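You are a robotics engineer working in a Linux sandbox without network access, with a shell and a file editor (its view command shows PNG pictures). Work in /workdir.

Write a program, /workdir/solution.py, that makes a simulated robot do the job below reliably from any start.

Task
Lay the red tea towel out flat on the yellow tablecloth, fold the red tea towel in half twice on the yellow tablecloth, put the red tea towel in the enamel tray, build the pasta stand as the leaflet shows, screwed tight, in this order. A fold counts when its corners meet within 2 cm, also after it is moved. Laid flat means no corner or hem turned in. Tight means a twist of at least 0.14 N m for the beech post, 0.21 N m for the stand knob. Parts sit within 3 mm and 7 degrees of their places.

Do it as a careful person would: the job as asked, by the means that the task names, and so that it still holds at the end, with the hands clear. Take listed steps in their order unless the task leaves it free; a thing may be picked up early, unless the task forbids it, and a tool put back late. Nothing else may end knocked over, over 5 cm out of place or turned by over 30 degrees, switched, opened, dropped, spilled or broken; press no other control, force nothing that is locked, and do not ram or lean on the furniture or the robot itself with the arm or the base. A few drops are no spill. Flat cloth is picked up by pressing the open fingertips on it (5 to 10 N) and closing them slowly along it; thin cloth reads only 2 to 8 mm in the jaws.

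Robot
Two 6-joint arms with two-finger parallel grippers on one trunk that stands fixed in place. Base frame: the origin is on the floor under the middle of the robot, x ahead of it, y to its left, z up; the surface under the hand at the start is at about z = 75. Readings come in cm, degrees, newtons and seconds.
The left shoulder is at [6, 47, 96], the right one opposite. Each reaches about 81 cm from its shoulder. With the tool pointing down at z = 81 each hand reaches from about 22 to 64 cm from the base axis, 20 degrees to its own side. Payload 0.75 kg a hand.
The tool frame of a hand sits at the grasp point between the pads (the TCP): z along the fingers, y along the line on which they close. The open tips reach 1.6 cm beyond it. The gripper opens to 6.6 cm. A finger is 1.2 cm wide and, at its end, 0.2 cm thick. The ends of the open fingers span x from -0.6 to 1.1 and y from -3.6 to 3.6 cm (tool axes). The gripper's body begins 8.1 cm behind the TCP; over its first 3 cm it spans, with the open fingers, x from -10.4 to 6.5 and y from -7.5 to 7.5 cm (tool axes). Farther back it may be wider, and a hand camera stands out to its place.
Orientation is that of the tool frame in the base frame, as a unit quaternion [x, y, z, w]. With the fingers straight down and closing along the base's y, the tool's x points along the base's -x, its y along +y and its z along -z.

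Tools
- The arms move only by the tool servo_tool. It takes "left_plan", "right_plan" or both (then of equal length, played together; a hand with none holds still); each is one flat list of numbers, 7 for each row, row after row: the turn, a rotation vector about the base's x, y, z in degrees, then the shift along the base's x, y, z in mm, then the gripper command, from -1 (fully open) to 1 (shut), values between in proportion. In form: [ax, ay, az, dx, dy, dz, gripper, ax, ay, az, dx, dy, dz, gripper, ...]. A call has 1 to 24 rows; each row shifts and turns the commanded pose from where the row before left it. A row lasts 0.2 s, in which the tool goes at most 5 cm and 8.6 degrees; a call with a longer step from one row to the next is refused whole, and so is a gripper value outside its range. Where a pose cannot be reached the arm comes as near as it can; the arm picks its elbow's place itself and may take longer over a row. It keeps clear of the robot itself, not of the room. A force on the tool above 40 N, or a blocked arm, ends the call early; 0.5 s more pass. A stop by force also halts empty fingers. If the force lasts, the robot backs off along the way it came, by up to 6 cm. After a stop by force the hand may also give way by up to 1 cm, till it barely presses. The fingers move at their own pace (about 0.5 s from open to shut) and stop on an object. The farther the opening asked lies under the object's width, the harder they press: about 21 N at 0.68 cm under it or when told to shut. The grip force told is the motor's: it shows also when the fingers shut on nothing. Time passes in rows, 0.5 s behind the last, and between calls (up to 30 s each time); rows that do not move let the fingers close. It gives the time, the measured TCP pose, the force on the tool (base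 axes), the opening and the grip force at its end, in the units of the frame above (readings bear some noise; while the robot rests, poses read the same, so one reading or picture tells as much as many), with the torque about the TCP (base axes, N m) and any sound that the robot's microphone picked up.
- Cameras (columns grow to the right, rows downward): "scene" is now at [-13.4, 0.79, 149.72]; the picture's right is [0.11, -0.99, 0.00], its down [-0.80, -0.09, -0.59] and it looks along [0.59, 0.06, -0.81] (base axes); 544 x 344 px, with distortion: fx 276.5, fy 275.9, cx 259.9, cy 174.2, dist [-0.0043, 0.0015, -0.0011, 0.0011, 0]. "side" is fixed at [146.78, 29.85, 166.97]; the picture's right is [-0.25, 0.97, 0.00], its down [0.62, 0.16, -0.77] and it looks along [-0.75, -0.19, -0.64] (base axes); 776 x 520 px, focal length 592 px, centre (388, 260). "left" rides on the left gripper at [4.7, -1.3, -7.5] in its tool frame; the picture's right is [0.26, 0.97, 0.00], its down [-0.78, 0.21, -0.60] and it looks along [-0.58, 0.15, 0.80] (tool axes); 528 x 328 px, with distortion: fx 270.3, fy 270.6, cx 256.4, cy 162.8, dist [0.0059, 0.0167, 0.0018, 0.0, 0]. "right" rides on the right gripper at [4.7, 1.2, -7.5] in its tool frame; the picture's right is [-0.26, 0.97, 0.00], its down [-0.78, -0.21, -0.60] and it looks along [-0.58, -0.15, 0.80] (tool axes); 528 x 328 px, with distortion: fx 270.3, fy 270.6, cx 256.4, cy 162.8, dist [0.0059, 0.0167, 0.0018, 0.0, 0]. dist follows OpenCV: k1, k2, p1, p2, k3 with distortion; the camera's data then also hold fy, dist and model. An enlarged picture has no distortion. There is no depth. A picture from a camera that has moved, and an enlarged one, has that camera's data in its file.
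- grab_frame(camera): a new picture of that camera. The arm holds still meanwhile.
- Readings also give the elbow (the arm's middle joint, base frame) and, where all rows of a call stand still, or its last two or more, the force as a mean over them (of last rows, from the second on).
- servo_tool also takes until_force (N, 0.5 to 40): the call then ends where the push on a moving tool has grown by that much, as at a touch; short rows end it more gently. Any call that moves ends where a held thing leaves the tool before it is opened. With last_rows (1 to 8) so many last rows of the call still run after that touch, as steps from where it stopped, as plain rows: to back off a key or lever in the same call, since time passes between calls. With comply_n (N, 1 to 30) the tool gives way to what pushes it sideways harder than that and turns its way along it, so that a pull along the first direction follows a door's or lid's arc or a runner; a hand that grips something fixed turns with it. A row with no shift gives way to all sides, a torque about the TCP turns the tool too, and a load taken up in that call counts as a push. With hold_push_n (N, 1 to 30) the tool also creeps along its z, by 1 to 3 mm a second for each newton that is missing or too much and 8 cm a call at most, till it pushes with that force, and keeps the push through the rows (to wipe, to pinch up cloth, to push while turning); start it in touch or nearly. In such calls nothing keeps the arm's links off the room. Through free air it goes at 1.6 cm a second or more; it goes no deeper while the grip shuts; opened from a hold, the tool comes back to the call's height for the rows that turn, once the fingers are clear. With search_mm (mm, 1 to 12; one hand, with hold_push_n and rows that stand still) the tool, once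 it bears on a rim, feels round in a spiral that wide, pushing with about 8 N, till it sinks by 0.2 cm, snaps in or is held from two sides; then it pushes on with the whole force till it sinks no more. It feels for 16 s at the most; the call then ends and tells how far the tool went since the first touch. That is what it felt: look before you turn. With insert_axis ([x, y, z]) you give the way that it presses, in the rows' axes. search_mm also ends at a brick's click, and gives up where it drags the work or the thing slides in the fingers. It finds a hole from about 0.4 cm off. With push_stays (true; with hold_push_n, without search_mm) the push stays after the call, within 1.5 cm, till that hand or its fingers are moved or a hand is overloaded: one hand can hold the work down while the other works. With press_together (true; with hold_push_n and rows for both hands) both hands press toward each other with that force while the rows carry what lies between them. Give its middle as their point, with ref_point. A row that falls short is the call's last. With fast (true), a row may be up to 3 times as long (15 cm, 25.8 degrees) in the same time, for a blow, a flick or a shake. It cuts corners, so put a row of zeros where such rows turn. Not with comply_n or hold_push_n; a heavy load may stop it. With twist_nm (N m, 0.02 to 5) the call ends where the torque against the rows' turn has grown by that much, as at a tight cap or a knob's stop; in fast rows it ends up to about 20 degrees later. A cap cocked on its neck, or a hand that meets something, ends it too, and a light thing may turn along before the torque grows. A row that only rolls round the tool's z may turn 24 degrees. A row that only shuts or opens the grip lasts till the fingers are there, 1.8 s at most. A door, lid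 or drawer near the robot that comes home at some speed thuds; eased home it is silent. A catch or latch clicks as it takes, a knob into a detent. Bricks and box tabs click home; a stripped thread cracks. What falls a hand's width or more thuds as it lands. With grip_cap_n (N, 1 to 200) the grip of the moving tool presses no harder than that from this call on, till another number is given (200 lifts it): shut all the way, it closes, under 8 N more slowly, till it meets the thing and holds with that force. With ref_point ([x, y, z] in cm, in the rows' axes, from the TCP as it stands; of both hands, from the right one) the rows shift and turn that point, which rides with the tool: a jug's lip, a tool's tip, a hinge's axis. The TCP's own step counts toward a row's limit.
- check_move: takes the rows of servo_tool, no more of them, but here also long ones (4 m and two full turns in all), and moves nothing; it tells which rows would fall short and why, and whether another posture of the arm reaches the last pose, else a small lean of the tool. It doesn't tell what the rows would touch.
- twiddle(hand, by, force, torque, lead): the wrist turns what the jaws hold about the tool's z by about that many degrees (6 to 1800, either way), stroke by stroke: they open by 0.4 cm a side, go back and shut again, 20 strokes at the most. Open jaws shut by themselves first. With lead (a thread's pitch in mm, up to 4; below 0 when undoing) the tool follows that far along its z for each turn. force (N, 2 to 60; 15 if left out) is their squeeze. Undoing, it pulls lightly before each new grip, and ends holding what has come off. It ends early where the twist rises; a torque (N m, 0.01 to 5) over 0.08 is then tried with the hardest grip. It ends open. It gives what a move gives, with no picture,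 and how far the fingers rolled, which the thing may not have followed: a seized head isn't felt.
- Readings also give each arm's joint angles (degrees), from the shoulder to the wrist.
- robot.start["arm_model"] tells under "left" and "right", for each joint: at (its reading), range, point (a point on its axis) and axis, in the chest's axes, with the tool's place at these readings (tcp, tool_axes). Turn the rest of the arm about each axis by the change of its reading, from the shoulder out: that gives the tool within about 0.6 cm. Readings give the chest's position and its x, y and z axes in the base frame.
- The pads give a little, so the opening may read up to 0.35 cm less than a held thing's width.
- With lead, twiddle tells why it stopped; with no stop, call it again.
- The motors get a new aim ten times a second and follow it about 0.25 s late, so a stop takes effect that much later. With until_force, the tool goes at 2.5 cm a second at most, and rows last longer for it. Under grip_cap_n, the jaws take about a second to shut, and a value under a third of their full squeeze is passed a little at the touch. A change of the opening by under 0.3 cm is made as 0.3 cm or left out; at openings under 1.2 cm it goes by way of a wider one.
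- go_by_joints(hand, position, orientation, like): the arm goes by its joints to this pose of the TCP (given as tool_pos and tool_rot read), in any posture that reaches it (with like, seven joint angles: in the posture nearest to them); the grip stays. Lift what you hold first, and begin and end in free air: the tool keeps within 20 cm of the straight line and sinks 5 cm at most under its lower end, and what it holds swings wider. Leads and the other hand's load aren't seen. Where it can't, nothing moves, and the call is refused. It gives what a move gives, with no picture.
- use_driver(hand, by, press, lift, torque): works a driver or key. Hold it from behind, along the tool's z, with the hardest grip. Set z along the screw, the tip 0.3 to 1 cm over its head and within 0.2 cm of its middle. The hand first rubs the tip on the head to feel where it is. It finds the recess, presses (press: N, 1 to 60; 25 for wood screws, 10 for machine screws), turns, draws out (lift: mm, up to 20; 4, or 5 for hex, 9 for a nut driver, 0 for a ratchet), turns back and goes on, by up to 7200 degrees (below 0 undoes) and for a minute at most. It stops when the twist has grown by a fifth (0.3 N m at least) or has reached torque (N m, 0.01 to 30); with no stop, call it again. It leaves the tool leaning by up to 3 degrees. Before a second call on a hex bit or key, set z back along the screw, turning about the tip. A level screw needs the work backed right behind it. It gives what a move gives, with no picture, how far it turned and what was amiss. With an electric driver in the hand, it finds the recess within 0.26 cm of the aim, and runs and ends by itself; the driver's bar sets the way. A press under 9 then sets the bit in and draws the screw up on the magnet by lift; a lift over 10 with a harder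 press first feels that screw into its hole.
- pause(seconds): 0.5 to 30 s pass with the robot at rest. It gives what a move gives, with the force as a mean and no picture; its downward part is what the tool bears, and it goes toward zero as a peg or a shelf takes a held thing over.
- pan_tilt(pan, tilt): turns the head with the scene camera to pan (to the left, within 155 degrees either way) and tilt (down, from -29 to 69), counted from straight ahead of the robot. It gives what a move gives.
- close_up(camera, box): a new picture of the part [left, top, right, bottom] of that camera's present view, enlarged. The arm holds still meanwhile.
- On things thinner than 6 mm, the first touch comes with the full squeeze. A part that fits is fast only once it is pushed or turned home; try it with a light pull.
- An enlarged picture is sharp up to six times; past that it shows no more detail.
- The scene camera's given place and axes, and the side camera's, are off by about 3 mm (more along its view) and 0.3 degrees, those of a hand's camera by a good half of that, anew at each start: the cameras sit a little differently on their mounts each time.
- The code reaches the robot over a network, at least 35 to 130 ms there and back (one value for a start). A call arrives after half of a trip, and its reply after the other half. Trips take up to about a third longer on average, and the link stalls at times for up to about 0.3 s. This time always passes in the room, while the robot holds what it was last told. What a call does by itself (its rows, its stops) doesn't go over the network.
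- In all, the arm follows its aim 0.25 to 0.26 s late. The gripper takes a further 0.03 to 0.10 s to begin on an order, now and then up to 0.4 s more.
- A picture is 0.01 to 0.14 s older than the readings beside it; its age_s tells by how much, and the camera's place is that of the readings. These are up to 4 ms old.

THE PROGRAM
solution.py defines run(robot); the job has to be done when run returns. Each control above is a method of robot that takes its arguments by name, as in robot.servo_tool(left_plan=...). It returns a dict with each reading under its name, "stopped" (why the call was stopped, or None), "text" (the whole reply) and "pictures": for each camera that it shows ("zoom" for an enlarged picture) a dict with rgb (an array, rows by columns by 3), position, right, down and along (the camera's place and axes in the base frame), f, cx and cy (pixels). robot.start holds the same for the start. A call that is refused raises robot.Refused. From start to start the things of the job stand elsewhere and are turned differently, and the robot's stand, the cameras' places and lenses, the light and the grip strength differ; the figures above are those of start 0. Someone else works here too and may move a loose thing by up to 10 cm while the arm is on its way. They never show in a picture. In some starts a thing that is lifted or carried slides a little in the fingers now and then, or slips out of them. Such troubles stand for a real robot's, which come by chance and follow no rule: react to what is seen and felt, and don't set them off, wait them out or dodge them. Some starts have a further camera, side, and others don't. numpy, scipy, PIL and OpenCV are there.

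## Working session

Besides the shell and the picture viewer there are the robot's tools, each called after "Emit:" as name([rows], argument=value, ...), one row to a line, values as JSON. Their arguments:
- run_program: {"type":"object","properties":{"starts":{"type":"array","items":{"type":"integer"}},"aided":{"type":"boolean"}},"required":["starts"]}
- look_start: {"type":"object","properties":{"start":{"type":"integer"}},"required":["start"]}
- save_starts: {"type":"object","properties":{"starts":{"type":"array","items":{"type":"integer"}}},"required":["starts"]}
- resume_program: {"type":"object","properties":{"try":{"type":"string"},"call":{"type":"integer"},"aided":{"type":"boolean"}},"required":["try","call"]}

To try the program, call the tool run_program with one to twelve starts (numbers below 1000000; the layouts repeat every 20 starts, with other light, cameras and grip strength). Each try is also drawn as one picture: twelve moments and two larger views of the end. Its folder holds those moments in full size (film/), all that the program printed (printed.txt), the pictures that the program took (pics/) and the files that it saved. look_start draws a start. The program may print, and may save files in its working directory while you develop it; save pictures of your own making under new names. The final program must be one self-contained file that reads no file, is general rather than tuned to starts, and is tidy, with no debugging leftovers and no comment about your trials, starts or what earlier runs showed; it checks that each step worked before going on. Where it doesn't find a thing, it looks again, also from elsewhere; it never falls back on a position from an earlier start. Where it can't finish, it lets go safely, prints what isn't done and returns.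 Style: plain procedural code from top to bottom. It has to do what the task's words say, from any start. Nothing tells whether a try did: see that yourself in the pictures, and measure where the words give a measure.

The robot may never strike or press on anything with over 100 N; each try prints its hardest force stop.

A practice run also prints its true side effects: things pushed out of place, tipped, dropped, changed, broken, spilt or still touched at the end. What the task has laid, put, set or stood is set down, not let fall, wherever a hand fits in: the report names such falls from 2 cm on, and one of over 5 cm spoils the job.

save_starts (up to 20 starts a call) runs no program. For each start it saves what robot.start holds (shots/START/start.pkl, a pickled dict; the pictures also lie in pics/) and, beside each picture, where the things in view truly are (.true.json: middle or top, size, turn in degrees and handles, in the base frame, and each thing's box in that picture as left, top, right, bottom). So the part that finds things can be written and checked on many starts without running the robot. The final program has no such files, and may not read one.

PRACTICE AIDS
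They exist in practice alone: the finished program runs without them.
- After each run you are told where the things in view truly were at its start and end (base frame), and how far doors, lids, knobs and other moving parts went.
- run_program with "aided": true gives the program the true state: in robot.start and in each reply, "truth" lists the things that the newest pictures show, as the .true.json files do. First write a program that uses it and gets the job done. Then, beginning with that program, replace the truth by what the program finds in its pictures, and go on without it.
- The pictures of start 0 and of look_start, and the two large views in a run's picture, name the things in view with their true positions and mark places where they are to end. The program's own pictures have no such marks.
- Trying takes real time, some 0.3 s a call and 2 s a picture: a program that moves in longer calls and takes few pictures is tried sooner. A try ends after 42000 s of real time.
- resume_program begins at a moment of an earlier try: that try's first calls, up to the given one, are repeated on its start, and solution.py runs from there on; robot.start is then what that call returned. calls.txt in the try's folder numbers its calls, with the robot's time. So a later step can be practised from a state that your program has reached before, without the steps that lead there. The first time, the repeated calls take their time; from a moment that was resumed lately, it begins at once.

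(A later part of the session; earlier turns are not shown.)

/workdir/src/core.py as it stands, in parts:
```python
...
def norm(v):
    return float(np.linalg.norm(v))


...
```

Emit:
run_program(starts=[443,444,445,446,447,448,449,450,451,452,453,454], aided=false)

```text
start 443: the program ran to its end; ended at 1503 s after 1060 calls; force stops 0; side effects: none; picture: runs/172_start443/film.png
truly, at the start (base frame, cm): red tea towel middle [46.3, 26.5, 75.9], its own corners [[29.9, 33.9, 75.1], [28.1, 20.8, 75.1], [63.4, 20.1, 75.1], [61.7, 34.9, 75.1]], 51% lying open; yellow tablecloth top [58.6, 16.1, 75.0], turned -90.0 degrees; towel tray top [41.3, 52.3, 75.4], turned -93.0 degrees; marble foot middle [50.1, 3.1, 77.6], turned -90.0 degrees; walnut hub middle [34.6, 5.1, 77.0], turned -90.0 degrees; brass washer middle [49.1, -12.9, 76.9], turned -90.0 degrees; drying rod middle [36.1, -2.4, 77.1], turned -90.0 degrees; drying rod middle [36.1, -6.2, 77.1], turned -90.0 degrees; drying rod middle [36.1, -10.0, 77.1], turned -90.0 degrees; drying rod middle [36.1, -13.8, 77.1], turned -90.0 degrees; drying rod middle [36.1, -17.6, 77.1], turned -90.0 degrees; drying rod middle [36.1, -21.4, 77.1], turned -90.0 degrees; drying rod middle [36.1, -25.2, 77.1], turned -90.0 degrees; drying rod middle [36.1, -29.0, 77.1], turned -90.0 degrees; beech post middle [55.6, -17.8, 77.7], turned 0.0 degrees; stand knob middle [49.1, -20.9, 77.4], turned -90.0 degrees
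truly, at the end (base frame, cm): red tea towel middle [35.2, 51.9, 76.5], its own corners [[43.5, 58.7, 76.5], [43.4, 59.8, 75.5], [42.1, 59.8, 75.7], [41.9, 59.7, 75.9]], 26% lying open; yellow tablecloth top [58.6, 16.1, 75.0], turned -90.0 degrees; towel tray top [41.2, 51.1, 75.4], turned -94.0 degrees; marble foot middle [43.2, 20.8, 76.7], turned -41.0 degrees; walnut hub middle [43.2, 20.8, 98.3], turned 22.0 degrees; brass washer middle [43.3, 20.8, 99.6], turned 65.0 degrees; drying rod middle [51.2, 23.8, 98.1], turned 111.0 degrees; drying rod middle [40.2, 28.8, 98.1], turned -159.0 degrees; drying rod middle [35.1, 17.8, 98.1], turned -70.0 degrees; drying rod middle [46.3, 12.8, 98.1], turned 21.0 degrees; drying rod middle [51.0, 17.2, 98.1], turned 65.0 degrees; drying rod middle [46.7, 28.6, 98.1], turned 156.0 degrees; drying rod middle [35.4, 24.3, 98.1], turned -115.0 degrees; drying rod middle [39.8, 12.9, 98.1], turned -23.0 degrees; beech post middle [43.2, 20.8, 89.1], turned -157.0 degrees; stand knob middle [43.2, 20.8, 101.3], turned -68.0 degrees
The folded towel is in the tray and the pasta stand is built.

start 444: the program ran to its end; ended at 1458 s after 1043 calls; force stops 0; side effects: none; picture: runs/172_start444/film.png
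truly, at the start (base frame, cm): red tea towel middle [41.8, 24.1, 75.9], its own corners [[25.4, 31.3, 75.1], [23.8, 18.0, 75.1], [59.0, 18.5, 75.1], [56.8, 32.9, 75.1]], 52% lying open; yellow tablecloth top [58.6, 16.1, 75.0], turned -90.0 degrees; towel tray top [40.9, 46.1, 75.4], turned -87.0 degrees; marble foot middle [50.1, 3.1, 77.6], turned -90.0 degrees; walnut hub middle [34.6, 5.1, 77.0], turned -90.0 degrees; brass washer middle [49.1, -12.9, 76.9], turned -90.0 degrees; drying rod middle [36.1, -2.4, 77.1], turned -90.0 degrees; drying rod middle [36.1, -6.2, 77.1], turned -90.0 degrees; drying rod middle [36.1, -10.0, 77.1], turned -90.0 degrees; drying rod middle [36.1, -13.8, 77.1], turned -90.0 degrees; drying rod middle [36.1, -17.6, 77.1], turned -90.0 degrees; drying rod middle [36.1, -21.4, 77.1], turned -90.0 degrees; drying rod middle [36.1, -25.2, 77.1], turned -90.0 degrees; drying rod middle [36.1, -29.0, 77.1], turned -90.0 degrees; beech post middle [55.6, -17.8, 77.7], turned 0.0 degrees; stand knob middle [49.1, -20.9, 77.4], turned -90.0 degrees
truly, at the end (base frame, cm): red tea towel middle [38.9, 48.1, 75.8], its own corners [[48.3, 54.0, 76.7], [47.9, 54.9, 75.5], [47.5, 54.9, 75.7], [47.1, 55.2, 75.8]], 27% lying open; yellow tablecloth top [58.6, 16.1, 75.0], turned -90.0 degrees; towel tray top [40.6, 46.0, 75.4], turned -87.0 degrees; marble foot middle [42.3, 20.4, 76.7], turned 41.0 degrees; walnut hub middle [42.3, 20.4, 98.3], turned 63.0 degrees; brass washer middle [42.3, 20.5, 99.6], turned 104.0 degrees; drying rod middle [50.5, 22.9, 98.1], turned 107.0 degrees; drying rod middle [39.6, 28.5, 98.1], turned -161.0 degrees; drying rod middle [34.1, 18.0, 98.1], turned -74.0 degrees; drying rod middle [44.9, 12.2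, 98.1], turned 18.0 degrees; drying rod middle [49.9, 16.4, 98.1], turned 62.0 degrees; drying rod middle [46.3, 28.0, 98.1], turned 152.0 degrees; drying rod middle [34.7, 24.3, 98.1], turned -117.0 degrees; drying rod middle [38.3, 12.8, 98.1], turned -27.0 degrees; beech post middle [42.3, 20.4, 89.1], turned -121.0 degrees; stand knob middle [42.3, 20.4, 101.3], turned -20.0 degrees
The folded towel is in the tray and the pasta stand is built.

start 445: the program ran to its end; ended at 1583 s after 1032 calls; force stops 0; side effects: none; picture: runs/172_start445/film.png
truly, at the start (base frame, cm): red tea towel middle [47.1, 25.1, 76.2], its own corners [[30.8, 33.2, 75.1], [29.1, 20.2, 75.1], [63.6, 18.9, 75.1], [62.8, 33.1, 75.1]], 48% lying open; yellow tablecloth top [58.6, 16.1, 75.0], turned -90.0 degrees; towel tray top [40.5, 48.4, 75.4], turned -86.0 degrees; marble foot middle [50.1, 3.1, 77.6], turned -90.0 degrees; walnut hub middle [34.6, 5.1, 77.0], turned -90.0 degrees; brass washer middle [49.1, -12.9, 76.9], turned -90.0 degrees; drying rod middle [36.1, -2.4, 77.1], turned -90.0 degrees; drying rod middle [36.1, -6.2, 77.1], turned -90.0 degrees; drying rod middle [36.1, -10.0, 77.1], turned -90.0 degrees; drying rod middle [36.1, -13.8, 77.1], turned -90.0 degrees; drying rod middle [36.1, -17.6, 77.1], turned -90.0 degrees; drying rod middle [36.1, -21.4, 77.1], turned -90.0 degrees; drying rod middle [36.1, -25.2, 77.1], turned -90.0 degrees; drying rod middle [36.1, -29.0, 77.1], turned -90.0 degrees; beech post middle [55.6, -17.8, 77.7], turned 0.0 degrees; stand knob middle [49.1, -20.9, 77.4], turned -90.0 degrees
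truly, at the end (base frame, cm): red tea towel middle [40.5, 49.6, 75.8], its own corners [[49.5, 56.5, 75.5], [48.8, 57.1, 75.5], [48.5, 56.8, 75.7], [47.8, 57.8, 76.2]], 28% lying open; yellow tablecloth top [58.6, 16.1, 75.0], turned -90.0 degrees; towel tray top [40.5, 48.5, 75.4], turned -86.0 degrees; marble foot middle [40.6, 20.5, 76.7], turned 161.0 degrees; walnut hub middle [40.5, 20.5, 98.3], turned 63.0 degrees; brass washer middle [40.5, 20.4, 99.6], turned 104.0 degrees; drying rod middle [48.7, 23.1, 98.1], turned 109.0 degrees; drying rod middle [37.7, 28.7, 98.1], turned -160.0 degrees; drying rod middle [32.3, 18.0, 98.1], turned -73.0 degrees; drying rod middle [43.1, 12.3, 98.1], turned 17.0 degrees; drying rod middle [48.1, 16.4, 98.1], turned 62.0 degrees; drying rod middle [44.3, 28.2, 98.1], turned 154.0 degrees; drying rod middle [32.9, 24.4, 98.1], turned -117.0 degrees; drying rod middle [36.5, 12.9, 98.1], turned -28.0 degrees; beech post middle [40.6, 20.5, 89.1], turned 8.0 degrees; stand knob middle [40.6, 20.5, 101.3], turned -24.0 degrees
Trying again: the towel does not lie flat.
The folded towel is in the tray and the pasta stand is built.

start 446: the program ran to its end; ended at 1624 s after 1199 calls; force stops 0; side effects: none; picture: runs/172_start446/film.png
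truly, at the start (base frame, cm): red tea towel middle [46.7, 21.2, 75.9], its own corners [[29.3, 26.4, 75.1], [29.5, 13.0, 75.1], [64.4, 17.7, 75.1], [60.4, 31.8, 75.1]], 51% lying open; yellow tablecloth top [58.6, 11.1, 75.0], turned -90.0 degrees; towel tray top [41.5, 43.1, 75.4], turned -89.0 degrees; marble foot middle [50.1, -1.9, 77.6], turned -90.0 degrees; walnut hub middle [34.6, 0.1, 77.0], turned -90.0 degrees; brass washer middle [49.1, -17.9, 76.9], turned -90.0 degrees; drying rod middle [36.1, -7.4, 77.1], turned -90.0 degrees; drying rod middle [36.1, -11.2, 77.1], turned -90.0 degrees; drying rod middle [36.1, -15.0, 77.1], turned -90.0 degrees; drying rod middle [36.1, -18.8, 77.1], turned -90.0 degrees; drying rod middle [36.1, -22.6, 77.1], turned -90.0 degrees; drying rod middle [36.1, -26.4, 77.1], turned -90.0 degrees; drying rod middle [36.1, -30.2, 77.1], turned -90.0 degrees; drying rod middle [36.1, -34.0, 77.1], turned -90.0 degrees; beech post middle [55.6, -22.8, 77.7], turned 0.0 degrees; stand knob middle [49.1, -25.9, 77.4], turned -90.0 degrees
truly, at the end (base frame, cm): red tea towel middle [41.2, 44.4, 75.9], its own corners [[50.4, 50.7, 76.2], [50.7, 50.8, 75.5], [50.1, 50.7, 75.7], [48.8, 52.1, 75.7]], 27% lying open; yellow tablecloth top [58.6, 11.1, 75.0], turned -90.0 degrees; towel tray top [41.7, 43.1, 75.4], turned -89.0 degrees; marble foot middle [41.9, 19.9, 76.7], turned 171.0 degrees; walnut hub middle [41.9, 19.9, 98.3], turned -72.0 degrees; brass washer middle [41.8, 19.9, 99.6], turned -28.0 degrees; drying rod middle [50.1, 22.3, 98.1], turned 107.0 degrees; drying rod middle [39.3, 28.0, 98.1], turned -162.0 degrees; drying rod middle [33.7, 17.4, 98.1], turned -73.0 degrees; drying rod middle [44.5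, 11.7, 98.1], turned 18.0 degrees; drying rod middle [49.4, 15.9, 98.1], turned 62.0 degrees; drying rod middle [45.8, 27.4, 98.1], turned 152.0 degrees; drying rod middle [34.3, 23.9, 98.1], turned -118.0 degrees; drying rod middle [37.9, 12.3, 98.2], turned -29.0 degrees; beech post middle [41.9, 19.9, 89.1], turned -5.0 degrees; stand knob middle [41.9, 19.9, 101.3], turned -151.0 degrees
Trying again: the towel does not lie flat.
Trying again: a rod does not go into the hub.
Trying again: a rod does not go into the hub.
The folded towel is in the tray and the pasta stand is built.

start 447: the program ran to its end; ended at 1545 s after 1083 calls; force stops 0; side effects: none; picture: runs/172_start447/film.png
truly, at the start (base frame, cm): red tea towel middle [41.6, 25.1, 76.1], its own corners [[24.3, 31.3, 75.1], [24.4, 18.0, 75.1], [59.0, 20.9, 75.1], [56.0, 35.0, 75.1]], 49% lying open; yellow tablecloth top [58.6, 16.1, 75.0], turned -90.0 degrees; towel tray top [40.8, 50.9, 75.4], turned -93.0 degrees; marble foot middle [50.1, 3.1, 77.6], turned -90.0 degrees; walnut hub middle [34.6, 5.1, 77.0], turned -90.0 degrees; brass washer middle [49.1, -12.9, 76.9], turned -90.0 degrees; drying rod middle [36.1, -2.4, 77.1], turned -90.0 degrees; drying rod middle [36.1, -6.2, 77.1], turned -90.0 degrees; drying rod middle [36.1, -10.0, 77.1], turned -90.0 degrees; drying rod middle [36.1, -13.8, 77.1], turned -90.0 degrees; drying rod middle [36.1, -17.6, 77.1], turned -90.0 degrees; drying rod middle [36.1, -21.4, 77.1], turned -90.0 degrees; drying rod middle [36.1, -25.2, 77.1], turned -90.0 degrees; drying rod middle [36.1, -29.0, 77.1], turned -90.0 degrees; beech post middle [55.6, -17.8, 77.7], turned 0.0 degrees; stand knob middle [49.1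, -20.9, 77.4], turned -90.0 degrees
truly, at the end (base frame, cm): red tea towel middle [39.4, 52.9, 75.8], its own corners [[48.8, 58.3, 76.1], [48.8, 59.4, 76.0], [48.4, 59.3, 76.4], [47.3, 59.5, 77.4]], 26% lying open; yellow tablecloth top [58.6, 16.1, 75.0], turned -90.0 degrees; towel tray top [40.8, 50.5, 75.4], turned -93.0 degrees; marble foot middle [41.2, 19.8, 76.7], turned 53.0 degrees; walnut hub middle [41.2, 19.8, 98.3], turned 62.0 degrees; brass washer middle [41.2, 19.8, 99.6], turned 104.0 degrees; drying rod middle [49.4, 22.4, 98.1], turned 108.0 degrees; drying rod middle [38.6, 27.9, 98.1], turned -161.0 degrees; drying rod middle [33.0, 17.3, 98.1], turned -73.0 degrees; drying rod middle [43.9, 11.6, 98.1], turned 19.0 degrees; drying rod middle [48.8, 15.8, 98.1], turned 63.0 degrees; drying rod middle [45.1, 27.4, 98.1], turned 154.0 degrees; drying rod middle [33.7, 23.8, 98.1], turned -118.0 degrees; drying rod middle [37.1, 12.2, 98.1], turned -28.0 degrees; beech post middle [41.2, 19.8, 89.1], turned -120.0 degrees; stand knob middle [41.2, 19.8, 101.3], turned -30.0 degrees
Trying again: the foot has slipped.
Trying again: the fingers miss the washer.
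Trying again: a rod does not go into the hub.
The folded towel is in the tray and the pasta stand is built.

start 448: the program ran to its end; ended at 1463 s after 1043 calls; force stops 0; side effects: none; picture: runs/172_start448/film.png
truly, at the start (base frame, cm): red tea towel middle [41.6, 25.3, 75.9], its own corners [[24.1, 30.5, 75.1], [24.5, 17.0, 75.1], [59.3, 22.1, 75.1], [55.5, 35.9, 75.1]], 52% lying open; yellow tablecloth top [58.6, 16.1, 75.0], turned -90.0 degrees; towel tray top [39.6, 52.8, 75.4], turned -81.0 degrees; marble foot middle [50.1, 3.1, 77.6], turned -90.0 degrees; walnut hub middle [34.6, 5.1, 77.0], turned -90.0 degrees; brass washer middle [49.1, -12.9, 76.9], turned -90.0 degrees; drying rod middle [36.1, -2.4, 77.1], turned -90.0 degrees; drying rod middle [36.1, -6.2, 77.1], turned -90.0 degrees; drying rod middle [36.1, -10.0, 77.1], turned -90.0 degrees; drying rod middle [36.1, -13.8, 77.1], turned -90.0 degrees; drying rod middle [36.1, -17.6, 77.1], turned -90.0 degrees; drying rod middle [36.1, -21.4, 77.1], turned -90.0 degrees; drying rod middle [36.1, -25.2, 77.1], turned -90.0 degrees; drying rod middle [36.1, -29.0, 77.1], turned -90.0 degrees; beech post middle [55.6, -17.8, 77.7], turned 0.0 degrees; stand knob middle [49.1, -20.9, 77.4], turned -90.0 degrees
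truly, at the end (base frame, cm): red tea towel middle [37.9, 54.4, 75.8], its own corners [[46.7, 61.7, 76.5], [45.8, 62.4, 75.5], [45.5, 62.1, 76.0], [45.1, 62.5, 76.5]], 27% lying open; yellow tablecloth top [58.6, 16.1, 75.0], turned -90.0 degrees; towel tray top [39.8, 52.4, 75.4], turned -81.0 degrees; marble foot middle [40.1, 20.4, 76.7], turned 26.0 degrees; walnut hub middle [40.1, 20.4, 98.3], turned 62.0 degrees; brass washer middle [40.1, 20.4, 99.6], turned 109.0 degrees; drying rod middle [48.3, 22.8, 98.1], turned 106.0 degrees; drying rod middle [37.7, 28.7, 98.1], turned -164.0 degrees; drying rod middle [31.9, 17.8, 98.1], turned -72.0 degrees; drying rod middle [42.4, 12.2, 98.1], turned 16.0 degrees; drying rod middle [47.6, 16.2, 98.1], turned 61.0 degrees; drying rod middle [44.2, 27.9, 98.1], turned 151.0 degrees; drying rod middle [32.5, 24.5, 98.1], turned -118.0 degrees; drying rod middle [36.0, 12.9, 98.1], turned -28.0 degrees; beech post middle [40.1, 20.4, 89.1], turned -130.0 degrees; stand knob middle [40.1, 20.4, 101.3], turned -21.0 degrees
Trying again: the towel does not lie flat.
The folded towel is in the tray and the pasta stand is built.

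start 449: the program ran to its end; ended at 1593 s after 1057 calls; force stops 0; side effects: none; picture: runs/172_start449/film.png
truly, at the start (base frame, cm): red tea towel middle [40.1, 26.7, 76.1], its own corners [[22.6, 31.7, 75.1], [23.0, 18.9, 75.1], [57.8, 23.0, 75.1], [54.2, 37.1, 75.1]], 49% lying open; yellow tablecloth top [58.6, 16.1, 75.0], turned -90.0 degrees; towel tray top [38.7, 49.9, 75.4], turned -98.0 degrees; marble foot middle [50.1, 3.1, 77.6], turned -90.0 degrees; walnut hub middle [34.6, 5.1, 77.0], turned -90.0 degrees; brass washer middle [49.1, -12.9, 76.9], turned -90.0 degrees; drying rod middle [36.1, -2.4, 77.1], turned -90.0 degrees; drying rod middle [36.1, -6.2, 77.1], turned -90.0 degrees; drying rod middle [36.1, -10.0, 77.1], turned -90.0 degrees; drying rod middle [36.1, -13.8, 77.1], turned -90.0 degrees; drying rod middle [36.1, -17.6, 77.1], turned -90.0 degrees; drying rod middle [36.1, -21.4, 77.1], turned -90.0 degrees; drying rod middle [36.1, -25.2, 77.1], turned -90.0 degrees; drying rod middle [36.1, -29.0, 77.1], turned -90.0 degrees; beech post middle [55.6, -17.8, 77.7], turned 0.0 degrees; stand knob middle [49.1, -20.9, 77.4], turned -90.0 degrees
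truly, at the end (base frame, cm): red tea towel middle [38.0, 51.6, 75.9], its own corners [[48.0, 56.2, 76.4], [48.0, 57.6, 75.5], [47.2, 57.4, 75.7], [46.8, 57.3, 76.2]], 27% lying open; yellow tablecloth top [58.6, 16.1, 75.0], turned -90.0 degrees; towel tray top [38.2, 49.9, 75.4], turned -99.0 degrees; marble foot middle [41.5, 22.6, 76.7], turned -146.0 degrees; walnut hub middle [41.5, 22.6, 98.3], turned 18.0 degrees; brass washer middle [41.5, 22.6, 99.6], turned 74.0 degrees; drying rod middle [37.6, 15.0, 98.1], turned -28.0 degrees; drying rod middle [49.7, 25.2, 98.1], turned 107.0 degrees; drying rod middle [39.0, 30.8, 98.1], turned -163.0 degrees; drying rod middle [33.4, 20.0, 98.1], turned -73.0 degrees; drying rod middle [44.1, 14.4, 98.1], turned 18.0 degrees; drying rod middle [49.1, 18.6, 98.1], turned 62.0 degrees; drying rod middle [45.5, 30.2, 98.1], turned 153.0 degrees; drying rod middle [34.0, 26.6, 98.1], turned -118.0 degrees; beech post middle [41.5, 22.6, 89.1], turned 38.0 degrees; stand knob middle [41.5, 22.6, 101.3], turned -62.0 degrees
Trying again: the foot rests on the board's edge.
Trying again: the hub is not where it was.
Trying again: the washer is not where it was.
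Trying again: the knob is not where it was.
Trying again: the rod is not where it was.
The folded towel is in the tray and the pasta stand is built.

start 450: the program ran to its end; ended at 3020 s after 1862 calls; force stops 3, the hardest at 48 N; side effects: pasta towel on the floor; picture: runs/172_start450/film.png
truly, at the start (base frame, cm): red tea towel middle [44.8, 18.8, 75.9], its own corners [[28.4, 26.0, 75.1], [26.4, 12.9, 75.1], [62.0, 13.3, 75.1], [59.8, 27.6, 75.1]], 52% lying open; yellow tablecloth top [58.6, 11.1, 75.0], turned -90.0 degrees; towel tray top [41.8, 47.4, 75.4], turned -86.0 degrees; marble foot middle [50.1, -1.9, 77.6], turned -90.0 degrees; walnut hub middle [34.6, 0.1, 77.0], turned -90.0 degrees; brass washer middle [49.1, -17.9, 76.9], turned -90.0 degrees; drying rod middle [36.1, -7.4, 77.1], turned -90.0 degrees; drying rod middle [36.1, -11.2, 77.1], turned -90.0 degrees; drying rod middle [36.1, -15.0, 77.1], turned -90.0 degrees; drying rod middle [36.1, -18.8, 77.1], turned -90.0 degrees; drying rod middle [36.1, -22.6, 77.1], turned -90.0 degrees; drying rod middle [36.1, -26.4, 77.1], turned -90.0 degrees; drying rod middle [36.1, -30.2, 77.1], turned -90.0 degrees; drying rod middle [36.1, -34.0, 77.1], turned -90.0 degrees; beech post middle [55.6, -22.8, 77.7], turned 0.0 degrees; stand knob middle [49.1, -25.9, 77.4], turned -90.0 degrees
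truly, at the end (base frame, cm): red tea towel middle [19.3, 44.2, 1.3], its own corners [[16.8, 23.7, 2.1], [25.6, 44.5, 0.1], [15.9, 63.1, 1.7], [20.5, 44.7, 0.1]], 31% lying open; yellow tablecloth top [58.6, 11.1, 75.0], turned -90.0 degrees; towel tray top [41.6, 47.3, 75.4], turned -86.0 degrees; marble foot middle [41.6, 20.1, 76.7], turned -30.0 degrees; walnut hub middle [41.6, 20.1, 98.3], turned 62.0 degrees; brass washer middle [41.6, 20.1, 99.6], turned 100.0 degrees; drying rod middle [49.8, 22.5, 98.1], turned 106.0 degrees; drying rod middle [39.2, 28.3, 98.1], turned -163.0 degrees; drying rod middle [33.4, 17.8, 98.1], turned -74.0 degrees; drying rod middle [44.0, 11.9, 98.1], turned 17.0 degrees; drying rod middle [49.1, 16.0, 98.1], turned 62.0 degrees; drying rod middle [45.8, 27.6, 98.1], turned 151.0 degrees; drying rod middle [34.1, 24.2, 98.1], turned -118.0 degrees; drying rod middle [37.5, 12.6, 98.1], turned -28.0 degrees; beech post middle [41.6, 20.1, 89.1], turned -160.0 degrees; stand knob middle [41.6, 20.1, 101.3], turned -45.0 degrees
Trying again: the tray did not come along.
Trying again: the towel does not lie flat.
Trying again: the towel does not lie flat.
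Trying again: the towel does not lie flat.
Trying again: the towel does not lie flat.
Trying again: a hand did not get hold of the towel.
Trying again: a hand did not get hold of the towel.
Trying again: the towel is not where both hands reach it.
Trying again: the towel slipped from the hand.
Trying again: a hand did not get hold of the towel.
Trying again: the towel does not lie flat.
Trying again: an arm was stopped on its way.
Trying again: a hand did not get hold of the towel.
Trying again: the towel does not lie flat.
Trying again: the towel does not lie flat.
Trying again: a hand did not get hold of the towel.
Trying again: a hand did not get hold of the towel.
Trying again: a hand did not get hold of the towel.
Trying again: a hand did not get hold of the towel.
Trying again: a hand did not get hold of the towel.
Trying again: a hand did not get hold of the towel.
Trying again: a hand did not get hold of the towel.
Trying again: a hand did not get hold of the towel.
Trying again: a hand did not get hold of the towel.
Gave up laying the towel flat, folding it twice and putting it in the tray, because a hand did not get hold of the towel.
Trying again: the foot has slipped.
Trying again: the knob does not get tight.
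Not done: laying the towel flat, folding it twice and putting it in the tray.

start 451: the program ran to its end; ended at 745 s after 408 calls; force stops 0; side effects: none; picture: runs/172_start451/film.png
truly, at the start (base frame, cm): red tea towel middle [43.0, 24.6, 76.1], its own corners [[25.3, 29.0, 75.1], [26.4, 16.0, 75.1], [60.8, 22.0, 75.1], [56.5, 35.7, 75.1]], 48% lying open; yellow tablecloth top [58.6, 16.1, 75.0], turned -90.0 degrees; towel tray top [41.4, 50.8, 75.4], turned -88.0 degrees; marble foot middle [50.1, 3.1, 77.6], turned -90.0 degrees; walnut hub middle [32.1, 5.6, 77.0], turned 169.0 degrees; brass washer middle [49.1, -12.9, 76.9], turned -90.0 degrees; drying rod middle [36.1, -2.4, 77.1], turned -90.0 degrees; drying rod middle [36.1, -6.2, 77.1], turned -90.0 degrees; drying rod middle [36.1, -10.0, 77.1], turned -90.0 degrees; drying rod middle [36.1, -13.8, 77.1], turned -90.0 degrees; drying rod middle [36.1, -17.6, 77.1], turned -90.0 degrees; drying rod middle [36.1, -21.4, 77.1], turned -90.0 degrees; drying rod middle [36.1, -25.2, 77.1], turned -90.0 degrees; drying rod middle [36.1, -29.0, 77.1], turned -90.0 degrees; beech post middle [55.6, -17.8, 77.7], turned 0.0 degrees; stand knob middle [49.1, -20.9, 77.4], turned -90.0 degrees
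truly, at the end (base frame, cm): red tea towel middle [39.9, 52.1, 75.9], its own corners [[48.8, 58.7, 76.2], [48.0, 59.8, 75.5], [48.4, 58.4, 75.7], [47.6, 60.4, 75.8]], 28% lying open; yellow tablecloth top [58.6, 16.1, 75.0], turned -90.0 degrees; towel tray top [41.2, 50.7, 75.4], turned -87.0 degrees; marble foot middle [50.1, 3.1, 77.6], turned -90.0 degrees; walnut hub middle [32.1, 5.6, 77.0], turned 169.0 degrees; brass washer middle [49.1, -12.9, 76.9], turned -90.0 degrees; drying rod middle [36.1, -2.4, 77.1], turned -90.0 degrees; drying rod middle [36.1, -6.2, 77.1], turned -90.0 degrees; drying rod middle [36.1, -10.0, 77.1], turned -90.0 degrees; drying rod middle [36.1, -13.8, 77.1], turned -90.0 degrees; drying rod middle [36.1, -17.6, 77.1], turned -90.0 degrees; drying rod middle [36.1, -21.4, 77.1], turned -90.0 degrees; drying rod middle [36.1, -25.2, 77.1], turned -90.0 degrees; drying rod middle [36.1, -29.0, 77.1], turned -90.0 degrees; beech post middle [55.6, -17.8, 77.7], turned 0.0 degrees; stand knob middle [49.1, -20.9, 77.4], turned -90.0 degrees
Trying again: the towel does not lie flat.
Gave up building the pasta stand, because there is no room to build where both hands reach.
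Not done: building the pasta stand.

start 452: the program ran to its end; ended at 1673 s after 1155 calls; force stops 0; side effects: none; picture: runs/172_start452/film.png
truly, at the start (base frame, cm): red tea towel middle [41.4, 25.3, 75.9], its own corners [[23.9, 29.8, 75.1], [24.5, 16.4, 75.1], [59.3, 22.5, 75.1], [54.8, 36.4, 75.1]], 51% lying open; yellow tablecloth top [58.6, 16.1, 75.0], turned -90.0 degrees; towel tray top [39.7, 45.4, 75.4], turned -90.0 degrees; marble foot middle [50.1, 3.1, 77.6], turned -90.0 degrees; walnut hub middle [34.6, 5.1, 77.0], turned -90.0 degrees; brass washer middle [49.1, -12.9, 76.9], turned -90.0 degrees; drying rod middle [36.1, -2.4, 77.1], turned -90.0 degrees; drying rod middle [36.1, -6.2, 77.1], turned -90.0 degrees; drying rod middle [36.1, -10.0, 77.1], turned -90.0 degrees; drying rod middle [36.1, -13.8, 77.1], turned -90.0 degrees; drying rod middle [36.1, -17.6, 77.1], turned -90.0 degrees; drying rod middle [36.1, -21.4, 77.1], turned -90.0 degrees; drying rod middle [36.1, -25.2, 77.1], turned -90.0 degrees; drying rod middle [36.1, -29.0, 77.1], turned -90.0 degrees; beech post middle [55.6, -17.8, 77.7], turned 0.0 degrees; stand knob middle [49.1, -20.9, 77.4], turned -90.0 degrees
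truly, at the end (base frame, cm): red tea towel middle [38.0, 47.2, 75.8], its own corners [[47.2, 52.9, 76.7], [47.6, 53.6, 75.5], [46.8, 53.7, 75.7], [46.1, 54.2, 75.8]], 27% lying open; yellow tablecloth top [58.6, 16.1, 75.0], turned -90.0 degrees; towel tray top [39.9, 45.3, 75.4], turned -89.0 degrees; marble foot middle [42.4, 20.0, 76.7], turned 26.0 degrees; walnut hub middle [42.4, 20.0, 98.3], turned 64.0 degrees; brass washer middle [42.4, 20.0, 99.6], turned 103.0 degrees; drying rod middle [50.5, 22.7, 98.1], turned 109.0 degrees; drying rod middle [38.7, 12.3, 98.2], turned -25.0 degrees; drying rod middle [39.6, 28.1, 98.1], turned -161.0 degrees; drying rod middle [34.3, 17.2, 98.1], turned -71.0 degrees; drying rod middle [45.1, 11.9, 98.1], turned 19.0 degrees; drying rod middle [50.0, 16.2, 98.1], turned 63.0 degrees; drying rod middle [46.1, 27.7, 98.1], turned 154.0 degrees; drying rod middle [34.7, 23.7, 98.1], turned -116.0 degrees; beech post middle [42.4, 20.0, 89.1], turned -125.0 degrees; stand knob middle [42.4, 20.0, 101.3], turned -21.0 degrees
Trying again: the hub is not where it was.
Trying again: a rod has slipped in the fingers.
Trying again: an arm was stopped on its way.
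The folded towel is in the tray and the pasta stand is built.

start 453: the program ran to its end; ended at 1473 s after 1015 calls; force stops 0; side effects: none; picture: runs/172_start453/film.png
truly, at the start (base frame, cm): red tea towel middle [41.7, 27.0, 76.1], its own corners [[24.7, 33.5, 75.1], [24.1, 20.6, 75.1], [59.2, 22.1, 75.1], [56.5, 36.4, 75.1]], 49% lying open; yellow tablecloth top [58.6, 16.1, 75.0], turned -90.0 degrees; towel tray top [40.6, 49.4, 75.4], turned -82.0 degrees; marble foot middle [50.1, 3.1, 77.6], turned -90.0 degrees; walnut hub middle [34.6, 5.1, 77.0], turned -90.0 degrees; brass washer middle [49.1, -12.9, 76.9], turned -90.0 degrees; drying rod middle [36.1, -2.4, 77.1], turned -90.0 degrees; drying rod middle [36.1, -6.2, 77.1], turned -90.0 degrees; drying rod middle [36.1, -10.0, 77.1], turned -90.0 degrees; drying rod middle [36.1, -13.8, 77.1], turned -90.0 degrees; drying rod middle [36.1, -17.6, 77.1], turned -90.0 degrees; drying rod middle [36.1, -21.4, 77.1], turned -90.0 degrees; drying rod middle [36.1, -25.2, 77.1], turned -90.0 degrees; drying rod middle [36.1, -29.0, 77.1], turned -90.0 degrees; beech post middle [55.6, -17.8, 77.7], turned 0.0 degrees; stand knob middle [49.1, -20.9, 77.4], turned -90.0 degrees
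truly, at the end (base frame, cm): red tea towel middle [38.4, 51.0, 75.8], its own corners [[46.2, 58.0, 76.1], [46.8, 58.7, 75.5], [46.4, 58.8, 75.6], [45.9, 58.9, 75.8]], 27% lying open; yellow tablecloth top [58.6, 16.1, 75.0], turned -90.0 degrees; towel tray top [40.5, 49.1, 75.4], turned -82.0 degrees; marble foot middle [41.2, 20.5, 76.7], turned -76.0 degrees; walnut hub middle [41.2, 20.5, 98.3], turned 60.0 degrees; brass washer middle [41.1, 20.5, 99.6], turned 98.0 degrees; drying rod middle [49.4, 22.8, 98.1], turned 106.0 degrees; drying rod middle [39.0, 28.9, 98.1], turned -165.0 degrees; drying rod middle [32.9, 18.4, 98.1], turned -76.0 degrees; drying rod middle [43.2, 12.2, 98.1], turned 13.0 degrees; drying rod middle [48.6, 16.2, 98.1], turned 60.0 degrees; drying rod middle [45.5, 28.1, 98.1], turned 151.0 degrees; drying rod middle [33.8, 24.9, 98.1], turned -120.0 degrees; drying rod middle [36.8, 13.1, 98.1], turned -30.0 degrees; beech post middle [41.2, 20.5, 89.1], turned 158.0 degrees; stand knob middle [41.2, 20.5, 101.3], turned -37.0 degrees
The folded towel is in the tray and the pasta stand is built.

start 454: the program ran to its end; ended at 2180 s after 1379 calls; force stops 0; side effects: none; picture: runs/172_start454/film.png
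truly, at the start (base frame, cm): red tea towel middle [43.2, 25.0, 76.0], its own corners [[26.9, 33.0, 75.1], [24.8, 19.8, 75.1], [60.1, 18.1, 75.1], [58.8, 32.9, 75.1]], 51% lying open; yellow tablecloth top [58.6, 16.1, 75.0], turned -90.0 degrees; towel tray top [36.7, 45.5, 75.4], turned -89.0 degrees; marble foot middle [50.1, 3.1, 77.6], turned -90.0 degrees; walnut hub middle [34.6, 5.1, 77.0], turned -90.0 degrees; brass washer middle [49.1, -12.9, 76.9], turned -90.0 degrees; drying rod middle [36.1, -2.4, 77.1], turned -90.0 degrees; drying rod middle [36.1, -6.2, 77.1], turned -90.0 degrees; drying rod middle [36.1, -10.0, 77.1], turned -90.0 degrees; drying rod middle [36.1, -13.8, 77.1], turned -90.0 degrees; drying rod middle [36.1, -17.6, 77.1], turned -90.0 degrees; drying rod middle [36.1, -21.4, 77.1], turned -90.0 degrees; drying rod middle [36.1, -25.2, 77.1], turned -90.0 degrees; drying rod middle [36.1, -29.0, 77.1], turned -90.0 degrees; beech post middle [55.6, -17.8, 77.7], turned 0.0 degrees; stand knob middle [49.1, -20.9, 77.4], turned -90.0 degrees
truly, at the end (base frame, cm): red tea towel middle [34.8, 47.5, 75.8], its own corners [[43.8, 53.7, 76.8], [43.7, 54.3, 75.5], [43.7, 54.3, 75.9], [42.5, 54.0, 77.2]], 28% lying open; yellow tablecloth top [58.6, 16.1, 75.0], turned -90.0 degrees; towel tray top [36.3, 45.1, 75.4], turned -89.0 degrees; marble foot middle [41.1, 20.1, 76.7], turned -67.0 degrees; walnut hub middle [41.0, 20.1, 98.3], turned 62.0 degrees; brass washer middle [41.0, 20.2, 99.6], turned 102.0 degrees; drying rod middle [49.3, 22.6, 98.1], turned 107.0 degrees; drying rod middle [38.5, 28.4, 98.1], turned -163.0 degrees; drying rod middle [32.8, 17.7, 98.1], turned -74.0 degrees; drying rod middle [43.7,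 12.0, 98.1], turned 19.0 degrees; drying rod middle [49.1, 15.6, 97.9], turned 61.0 degrees; drying rod middle [45.1, 27.7, 98.1], turned 152.0 degrees; drying rod middle [33.5, 24.1, 98.1], turned -118.0 degrees; drying rod middle [37.1, 12.5, 98.1], turned -27.0 degrees; beech post middle [41.1, 20.1, 89.1], turned 143.0 degrees; stand knob middle [41.1, 20.1, 101.3], turned -30.0 degrees
Trying again: the corners do not meet after the second fold.
The folded towel is in the tray and the pasta stand is built.
```

```bash
cd /workdir && python3 - <<'E'
import numpy as np
D={443:[[43.5, 58.7, 76.5], [43.4, 59.8, 75.5], [42.1, 59.8, 75.7], [41.9, 59.7, 75.9]],
444:[[48.3, 54.0, 76.7], [47.9, 54.9, 75.5], [47.5, 54.9, 75.7], [47.1, 55.2, 75.8]],
445:[[49.5, 56.5, 75.5], [48.8, 57.1, 75.5], [48.5, 56.8, 75.7], [47.8, 57.8, 76.2]],
446:[[50.4, 50.7, 76.2], [50.7, 50.8, 75.5], [50.1, 50.7, 75.7], [48.8, 52.1, 75.7]],
447:[[48.8, 58.3, 76.1], [48.8, 59.4, 76.0], [48.4, 59.3, 76.4], [47.3, 59.5, 77.4]],
448:[[46.7, 61.7, 76.5], [45.8, 62.4, 75.5], [45.5, 62.1, 76.0], [45.1, 62.5, 76.5]],
449:[[48.0, 56.2, 76.4], [48.0, 57.6, 75.5], [47.2, 57.4, 75.7], [46.8, 57.3, 76.2]],
451:[[48.8, 58.7, 76.2], [48.0, 59.8, 75.5], [48.4, 58.4, 75.7], [47.6, 60.4, 75.8]],
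452:[[47.2, 52.9, 76.7], [47.6, 53.6, 75.5], [46.8, 53.7, 75.7], [46.1, 54.2, 75.8]],
453:[[46.2, 58.0, 76.1], [46.8, 58.7, 75.5], [46.4, 58.8, 75.6], [45.9, 58.9, 75.8]],
454:[[43.8, 53.7, 76.8], [43.7, 54.3, 75.5], [43.7, 54.3, 75.9], [42.5, 54.0, 77.2]]}
for k,c in D.items():
    c=np.array(c); c3,c0,c1,c2=c
    d=lambda a,b:np.linalg.norm(a-b)
    d2=lambda a,b:np.linalg.norm((a-b)[:2])
    W=max(d(a,b) for a in c for b in c); W2=max(d2(a,b) for a in c for b in c)
    print(k,'W3 %.2f W2 %.2f | pairs c0c1 %.1f c3c2 %.1f c0c3 %.1f c1c2 %.1f diag %.1f %.1f | from mean %.1f'%(W,W2,d(c0,c1),d(c3,c2),d(c0,c3),d(c1,c2),d(c0,c2),d(c1,c3),np.linalg.norm(c-c.mean(0),axis=1).max()))
E
grep -n "def building_site" -A28 src/stand.py; grep -n "def free_area" -A22 src/*.py | head -40
```

```text
443 W3 1.98 W2 1.89 | pairs c0c1 1.3 c3c2 2.0 c0c3 1.5 c1c2 0.3 diag 1.6 2.0 | from mean 1.3
444 W3 1.92 W2 1.70 | pairs c0c1 0.4 c3c2 1.9 c0c3 1.6 c1c2 0.5 diag 0.9 1.6 | from mean 1.2
445 W3 2.25 W2 2.14 | pairs c0c1 0.5 c3c2 2.3 c0c3 0.9 c1c2 1.3 diag 1.4 1.1 | from mean 1.2
446 W3 2.31 W2 2.30 | pairs c0c1 0.6 c3c2 2.2 c0c3 0.8 c1c2 1.9 diag 2.3 0.6 | from mean 1.6
447 W3 2.32 W2 1.92 | pairs c0c1 0.6 c3c2 2.3 c0c3 1.1 c1c2 1.5 diag 2.1 1.1 | from mean 1.4
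448 W3 1.79 W2 1.79 | pairs c0c1 0.7 c3c2 1.8 c0c3 1.5 c1c2 0.8 diag 1.2 1.4 | from mean 1.1
449 W3 1.66 W2 1.63 | pairs c0c1 0.8 c3c2 1.6 c0c3 1.7 c1c2 0.6 diag 1.4 1.6 | from mean 1.1
451 W3 2.16 W2 2.15 | pairs c0c1 1.5 c3c2 2.1 c0c3 1.5 c1c2 2.2 diag 0.8 0.7 | from mean 1.2
452 W3 1.93 W2 1.70 | pairs c0c1 0.8 c3c2 1.9 c0c3 1.4 c1c2 0.9 diag 1.6 1.3 | from mean 1.1
453 W3 1.10 W2 0.95 | pairs c0c1 0.4 c3c2 1.0 c0c3 1.1 c1c2 0.5 diag 1.0 1.0 | from mean 0.7
454 W3 2.10 W2 1.33 | pairs c0c1 0.4 c3c2 1.4 c0c3 1.4 c1c2 1.8 diag 2.1 1.1 | from mean 1.3
333:def building_site():
334-    """A bare place on the tablecloth where the left hand can work straight down and the right hand reaches the hub."""
335-    bare = table_map(look("scene", box_corners((22, 66), (0, 45), (TABLE,))), TABLE)["bare"].astype(np.uint8)
336-    room = cv2.distanceTransform(cv2.morphologyEx(bare, cv2.MORPH_CLOSE, disc(0.6)), cv2.DIST_L2, 5) * CELL
337-    points = places(np.dstack(np.indices(room.shape)))
338-    cost = np.linalg.norm(points - at_height(shoulder("left") + vec(36, -27, 0), TABLE), axis=-1) + 8 * np.maximum(8.7 - room, 0)
339-    need(cost.min() < 7, "there is no room to build where both hands reach")
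340-    return points[np.unravel_index(np.argmin(cost), cost.shape)]
341-
342-
343-def move_foot():
344-    """Lifts the foot by its stud to the building site; the arm rises only as it draws the load nearer."""
345-    site = S["site"]
346-    take("left", "foot", lambda p, R: leaning("left", p + 2.35 * R[:, 2], tool(outward("left", p)), outward("left", p), 4.5, FINGERTIP), 3)
347-    (p, R), toward = pose("left"), unit(at_height(site - pose("left")[0], 0))
348-    turned = rot(wrap(outward("left", site) - outward("left", p)) * UP) @ R
349-    path = [(p + 2.3 * UP + 0.3 * toward, R), (p + 3.7 * UP + 3 * toward, R), holding_at("left", site + 4.2 * UP, turned)]
350-    need(carry({"left": path}, 1.3, 0.3), "the foot has slipped")
351-    hs('moved')
352-    if set_down("left", site, turned) > 0.25:
353-        S["site"] = site + 2.5 * heading(90)
354-        raise Failed("the foot rests on the board's edge")
355-    p, _, share = fit_stand(look("scene", extent("foot", foot(), LEVEL), 3), 2, reach=2)
356-    if share < 0.45 or apart(p, site) > 3:
357-        del S["parts"]["foot"]
358-        raise Failed("the foot is not at its place")
359-    place_stand(p, 0)
360-
361-
src/cloth.py:134:def free_area(m):
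src/cloth.py-135-    """Where the table begins along x, and where the board with the stand's parts ends along y."""
src/cloth.py-136-    _, bluer, lighter = m["tints"]
src/cloth.py-137-    return step_in(m, lighter, 0, ((17, 8), (30, 60))) + 0.3, step_in(m, lighter / 3 - bluer, 1, ((30, -1), (56, 20))) + 0.3
src/cloth.py-138-
src/cloth.py-139-
src/cloth.py-140-def tray_in(pic):
src/cloth.py-141-    """The middle of the tray and the way its length points, found by its blue rim; or None."""
src/cloth.py-142-    m = table_map(pic, TABLE + RIM)
src/cloth.py-143-    redder, bluer, lighter = m["tints"]
src/cloth.py-144-    blue = cv2.morphologyEx(bluer - redder - lighter / 3, cv2.MORPH_TOPHAT, disc(0.8))
src/cloth.py-145-    blue = np.minimum(blue, 0.2) * (m["shown"] & ~m["towel"] & (bluer > 0.2) & (cv2.dilate(lighter, disc(0.8)) > -0.6))
src/cloth.py-146-    tries = []
src/cloth.py-147-    for yaw in range(-45, 135, 3):
src/cloth.py-148-        rim = np.zeros((161, 161), np.float32)
src/cloth.py-149-        rim[tuple(np.round(80 + border(ORIGIN, yaw, TRAY, 2)[:, :2] / CELL).astype(int).T)] = 1
src/cloth.py-150-        fit = cv2.filter2D(cv2.GaussianBlur(blue, (0, 0), 2), -1, rim, borderType=cv2.BORDER_CONSTANT)
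src/cloth.py-151-        tries.append((places(cv2.minMaxLoc(fit)[3][::-1]), yaw))
src/cloth.py-152-    for blur in (2, 0.6):
src/cloth.py-153-        scores = sample(cv2.GaussianBlur(blue, (0, 0), blur), cells([border(*t, TRAY, 2) for t in tries])[..., ::-1]).mean(1)
src/cloth.py-154-        best, line = tries[np.argmax(scores)], np.arange(-4, 5) * 0.12
src/cloth.py-155-        tries = [(best[0] + vec(x, y, 0), best[1] + 5 * a) for x in line for y in line for a in line]
src/cloth.py-156-    log('rim', float(scores.max()))
```

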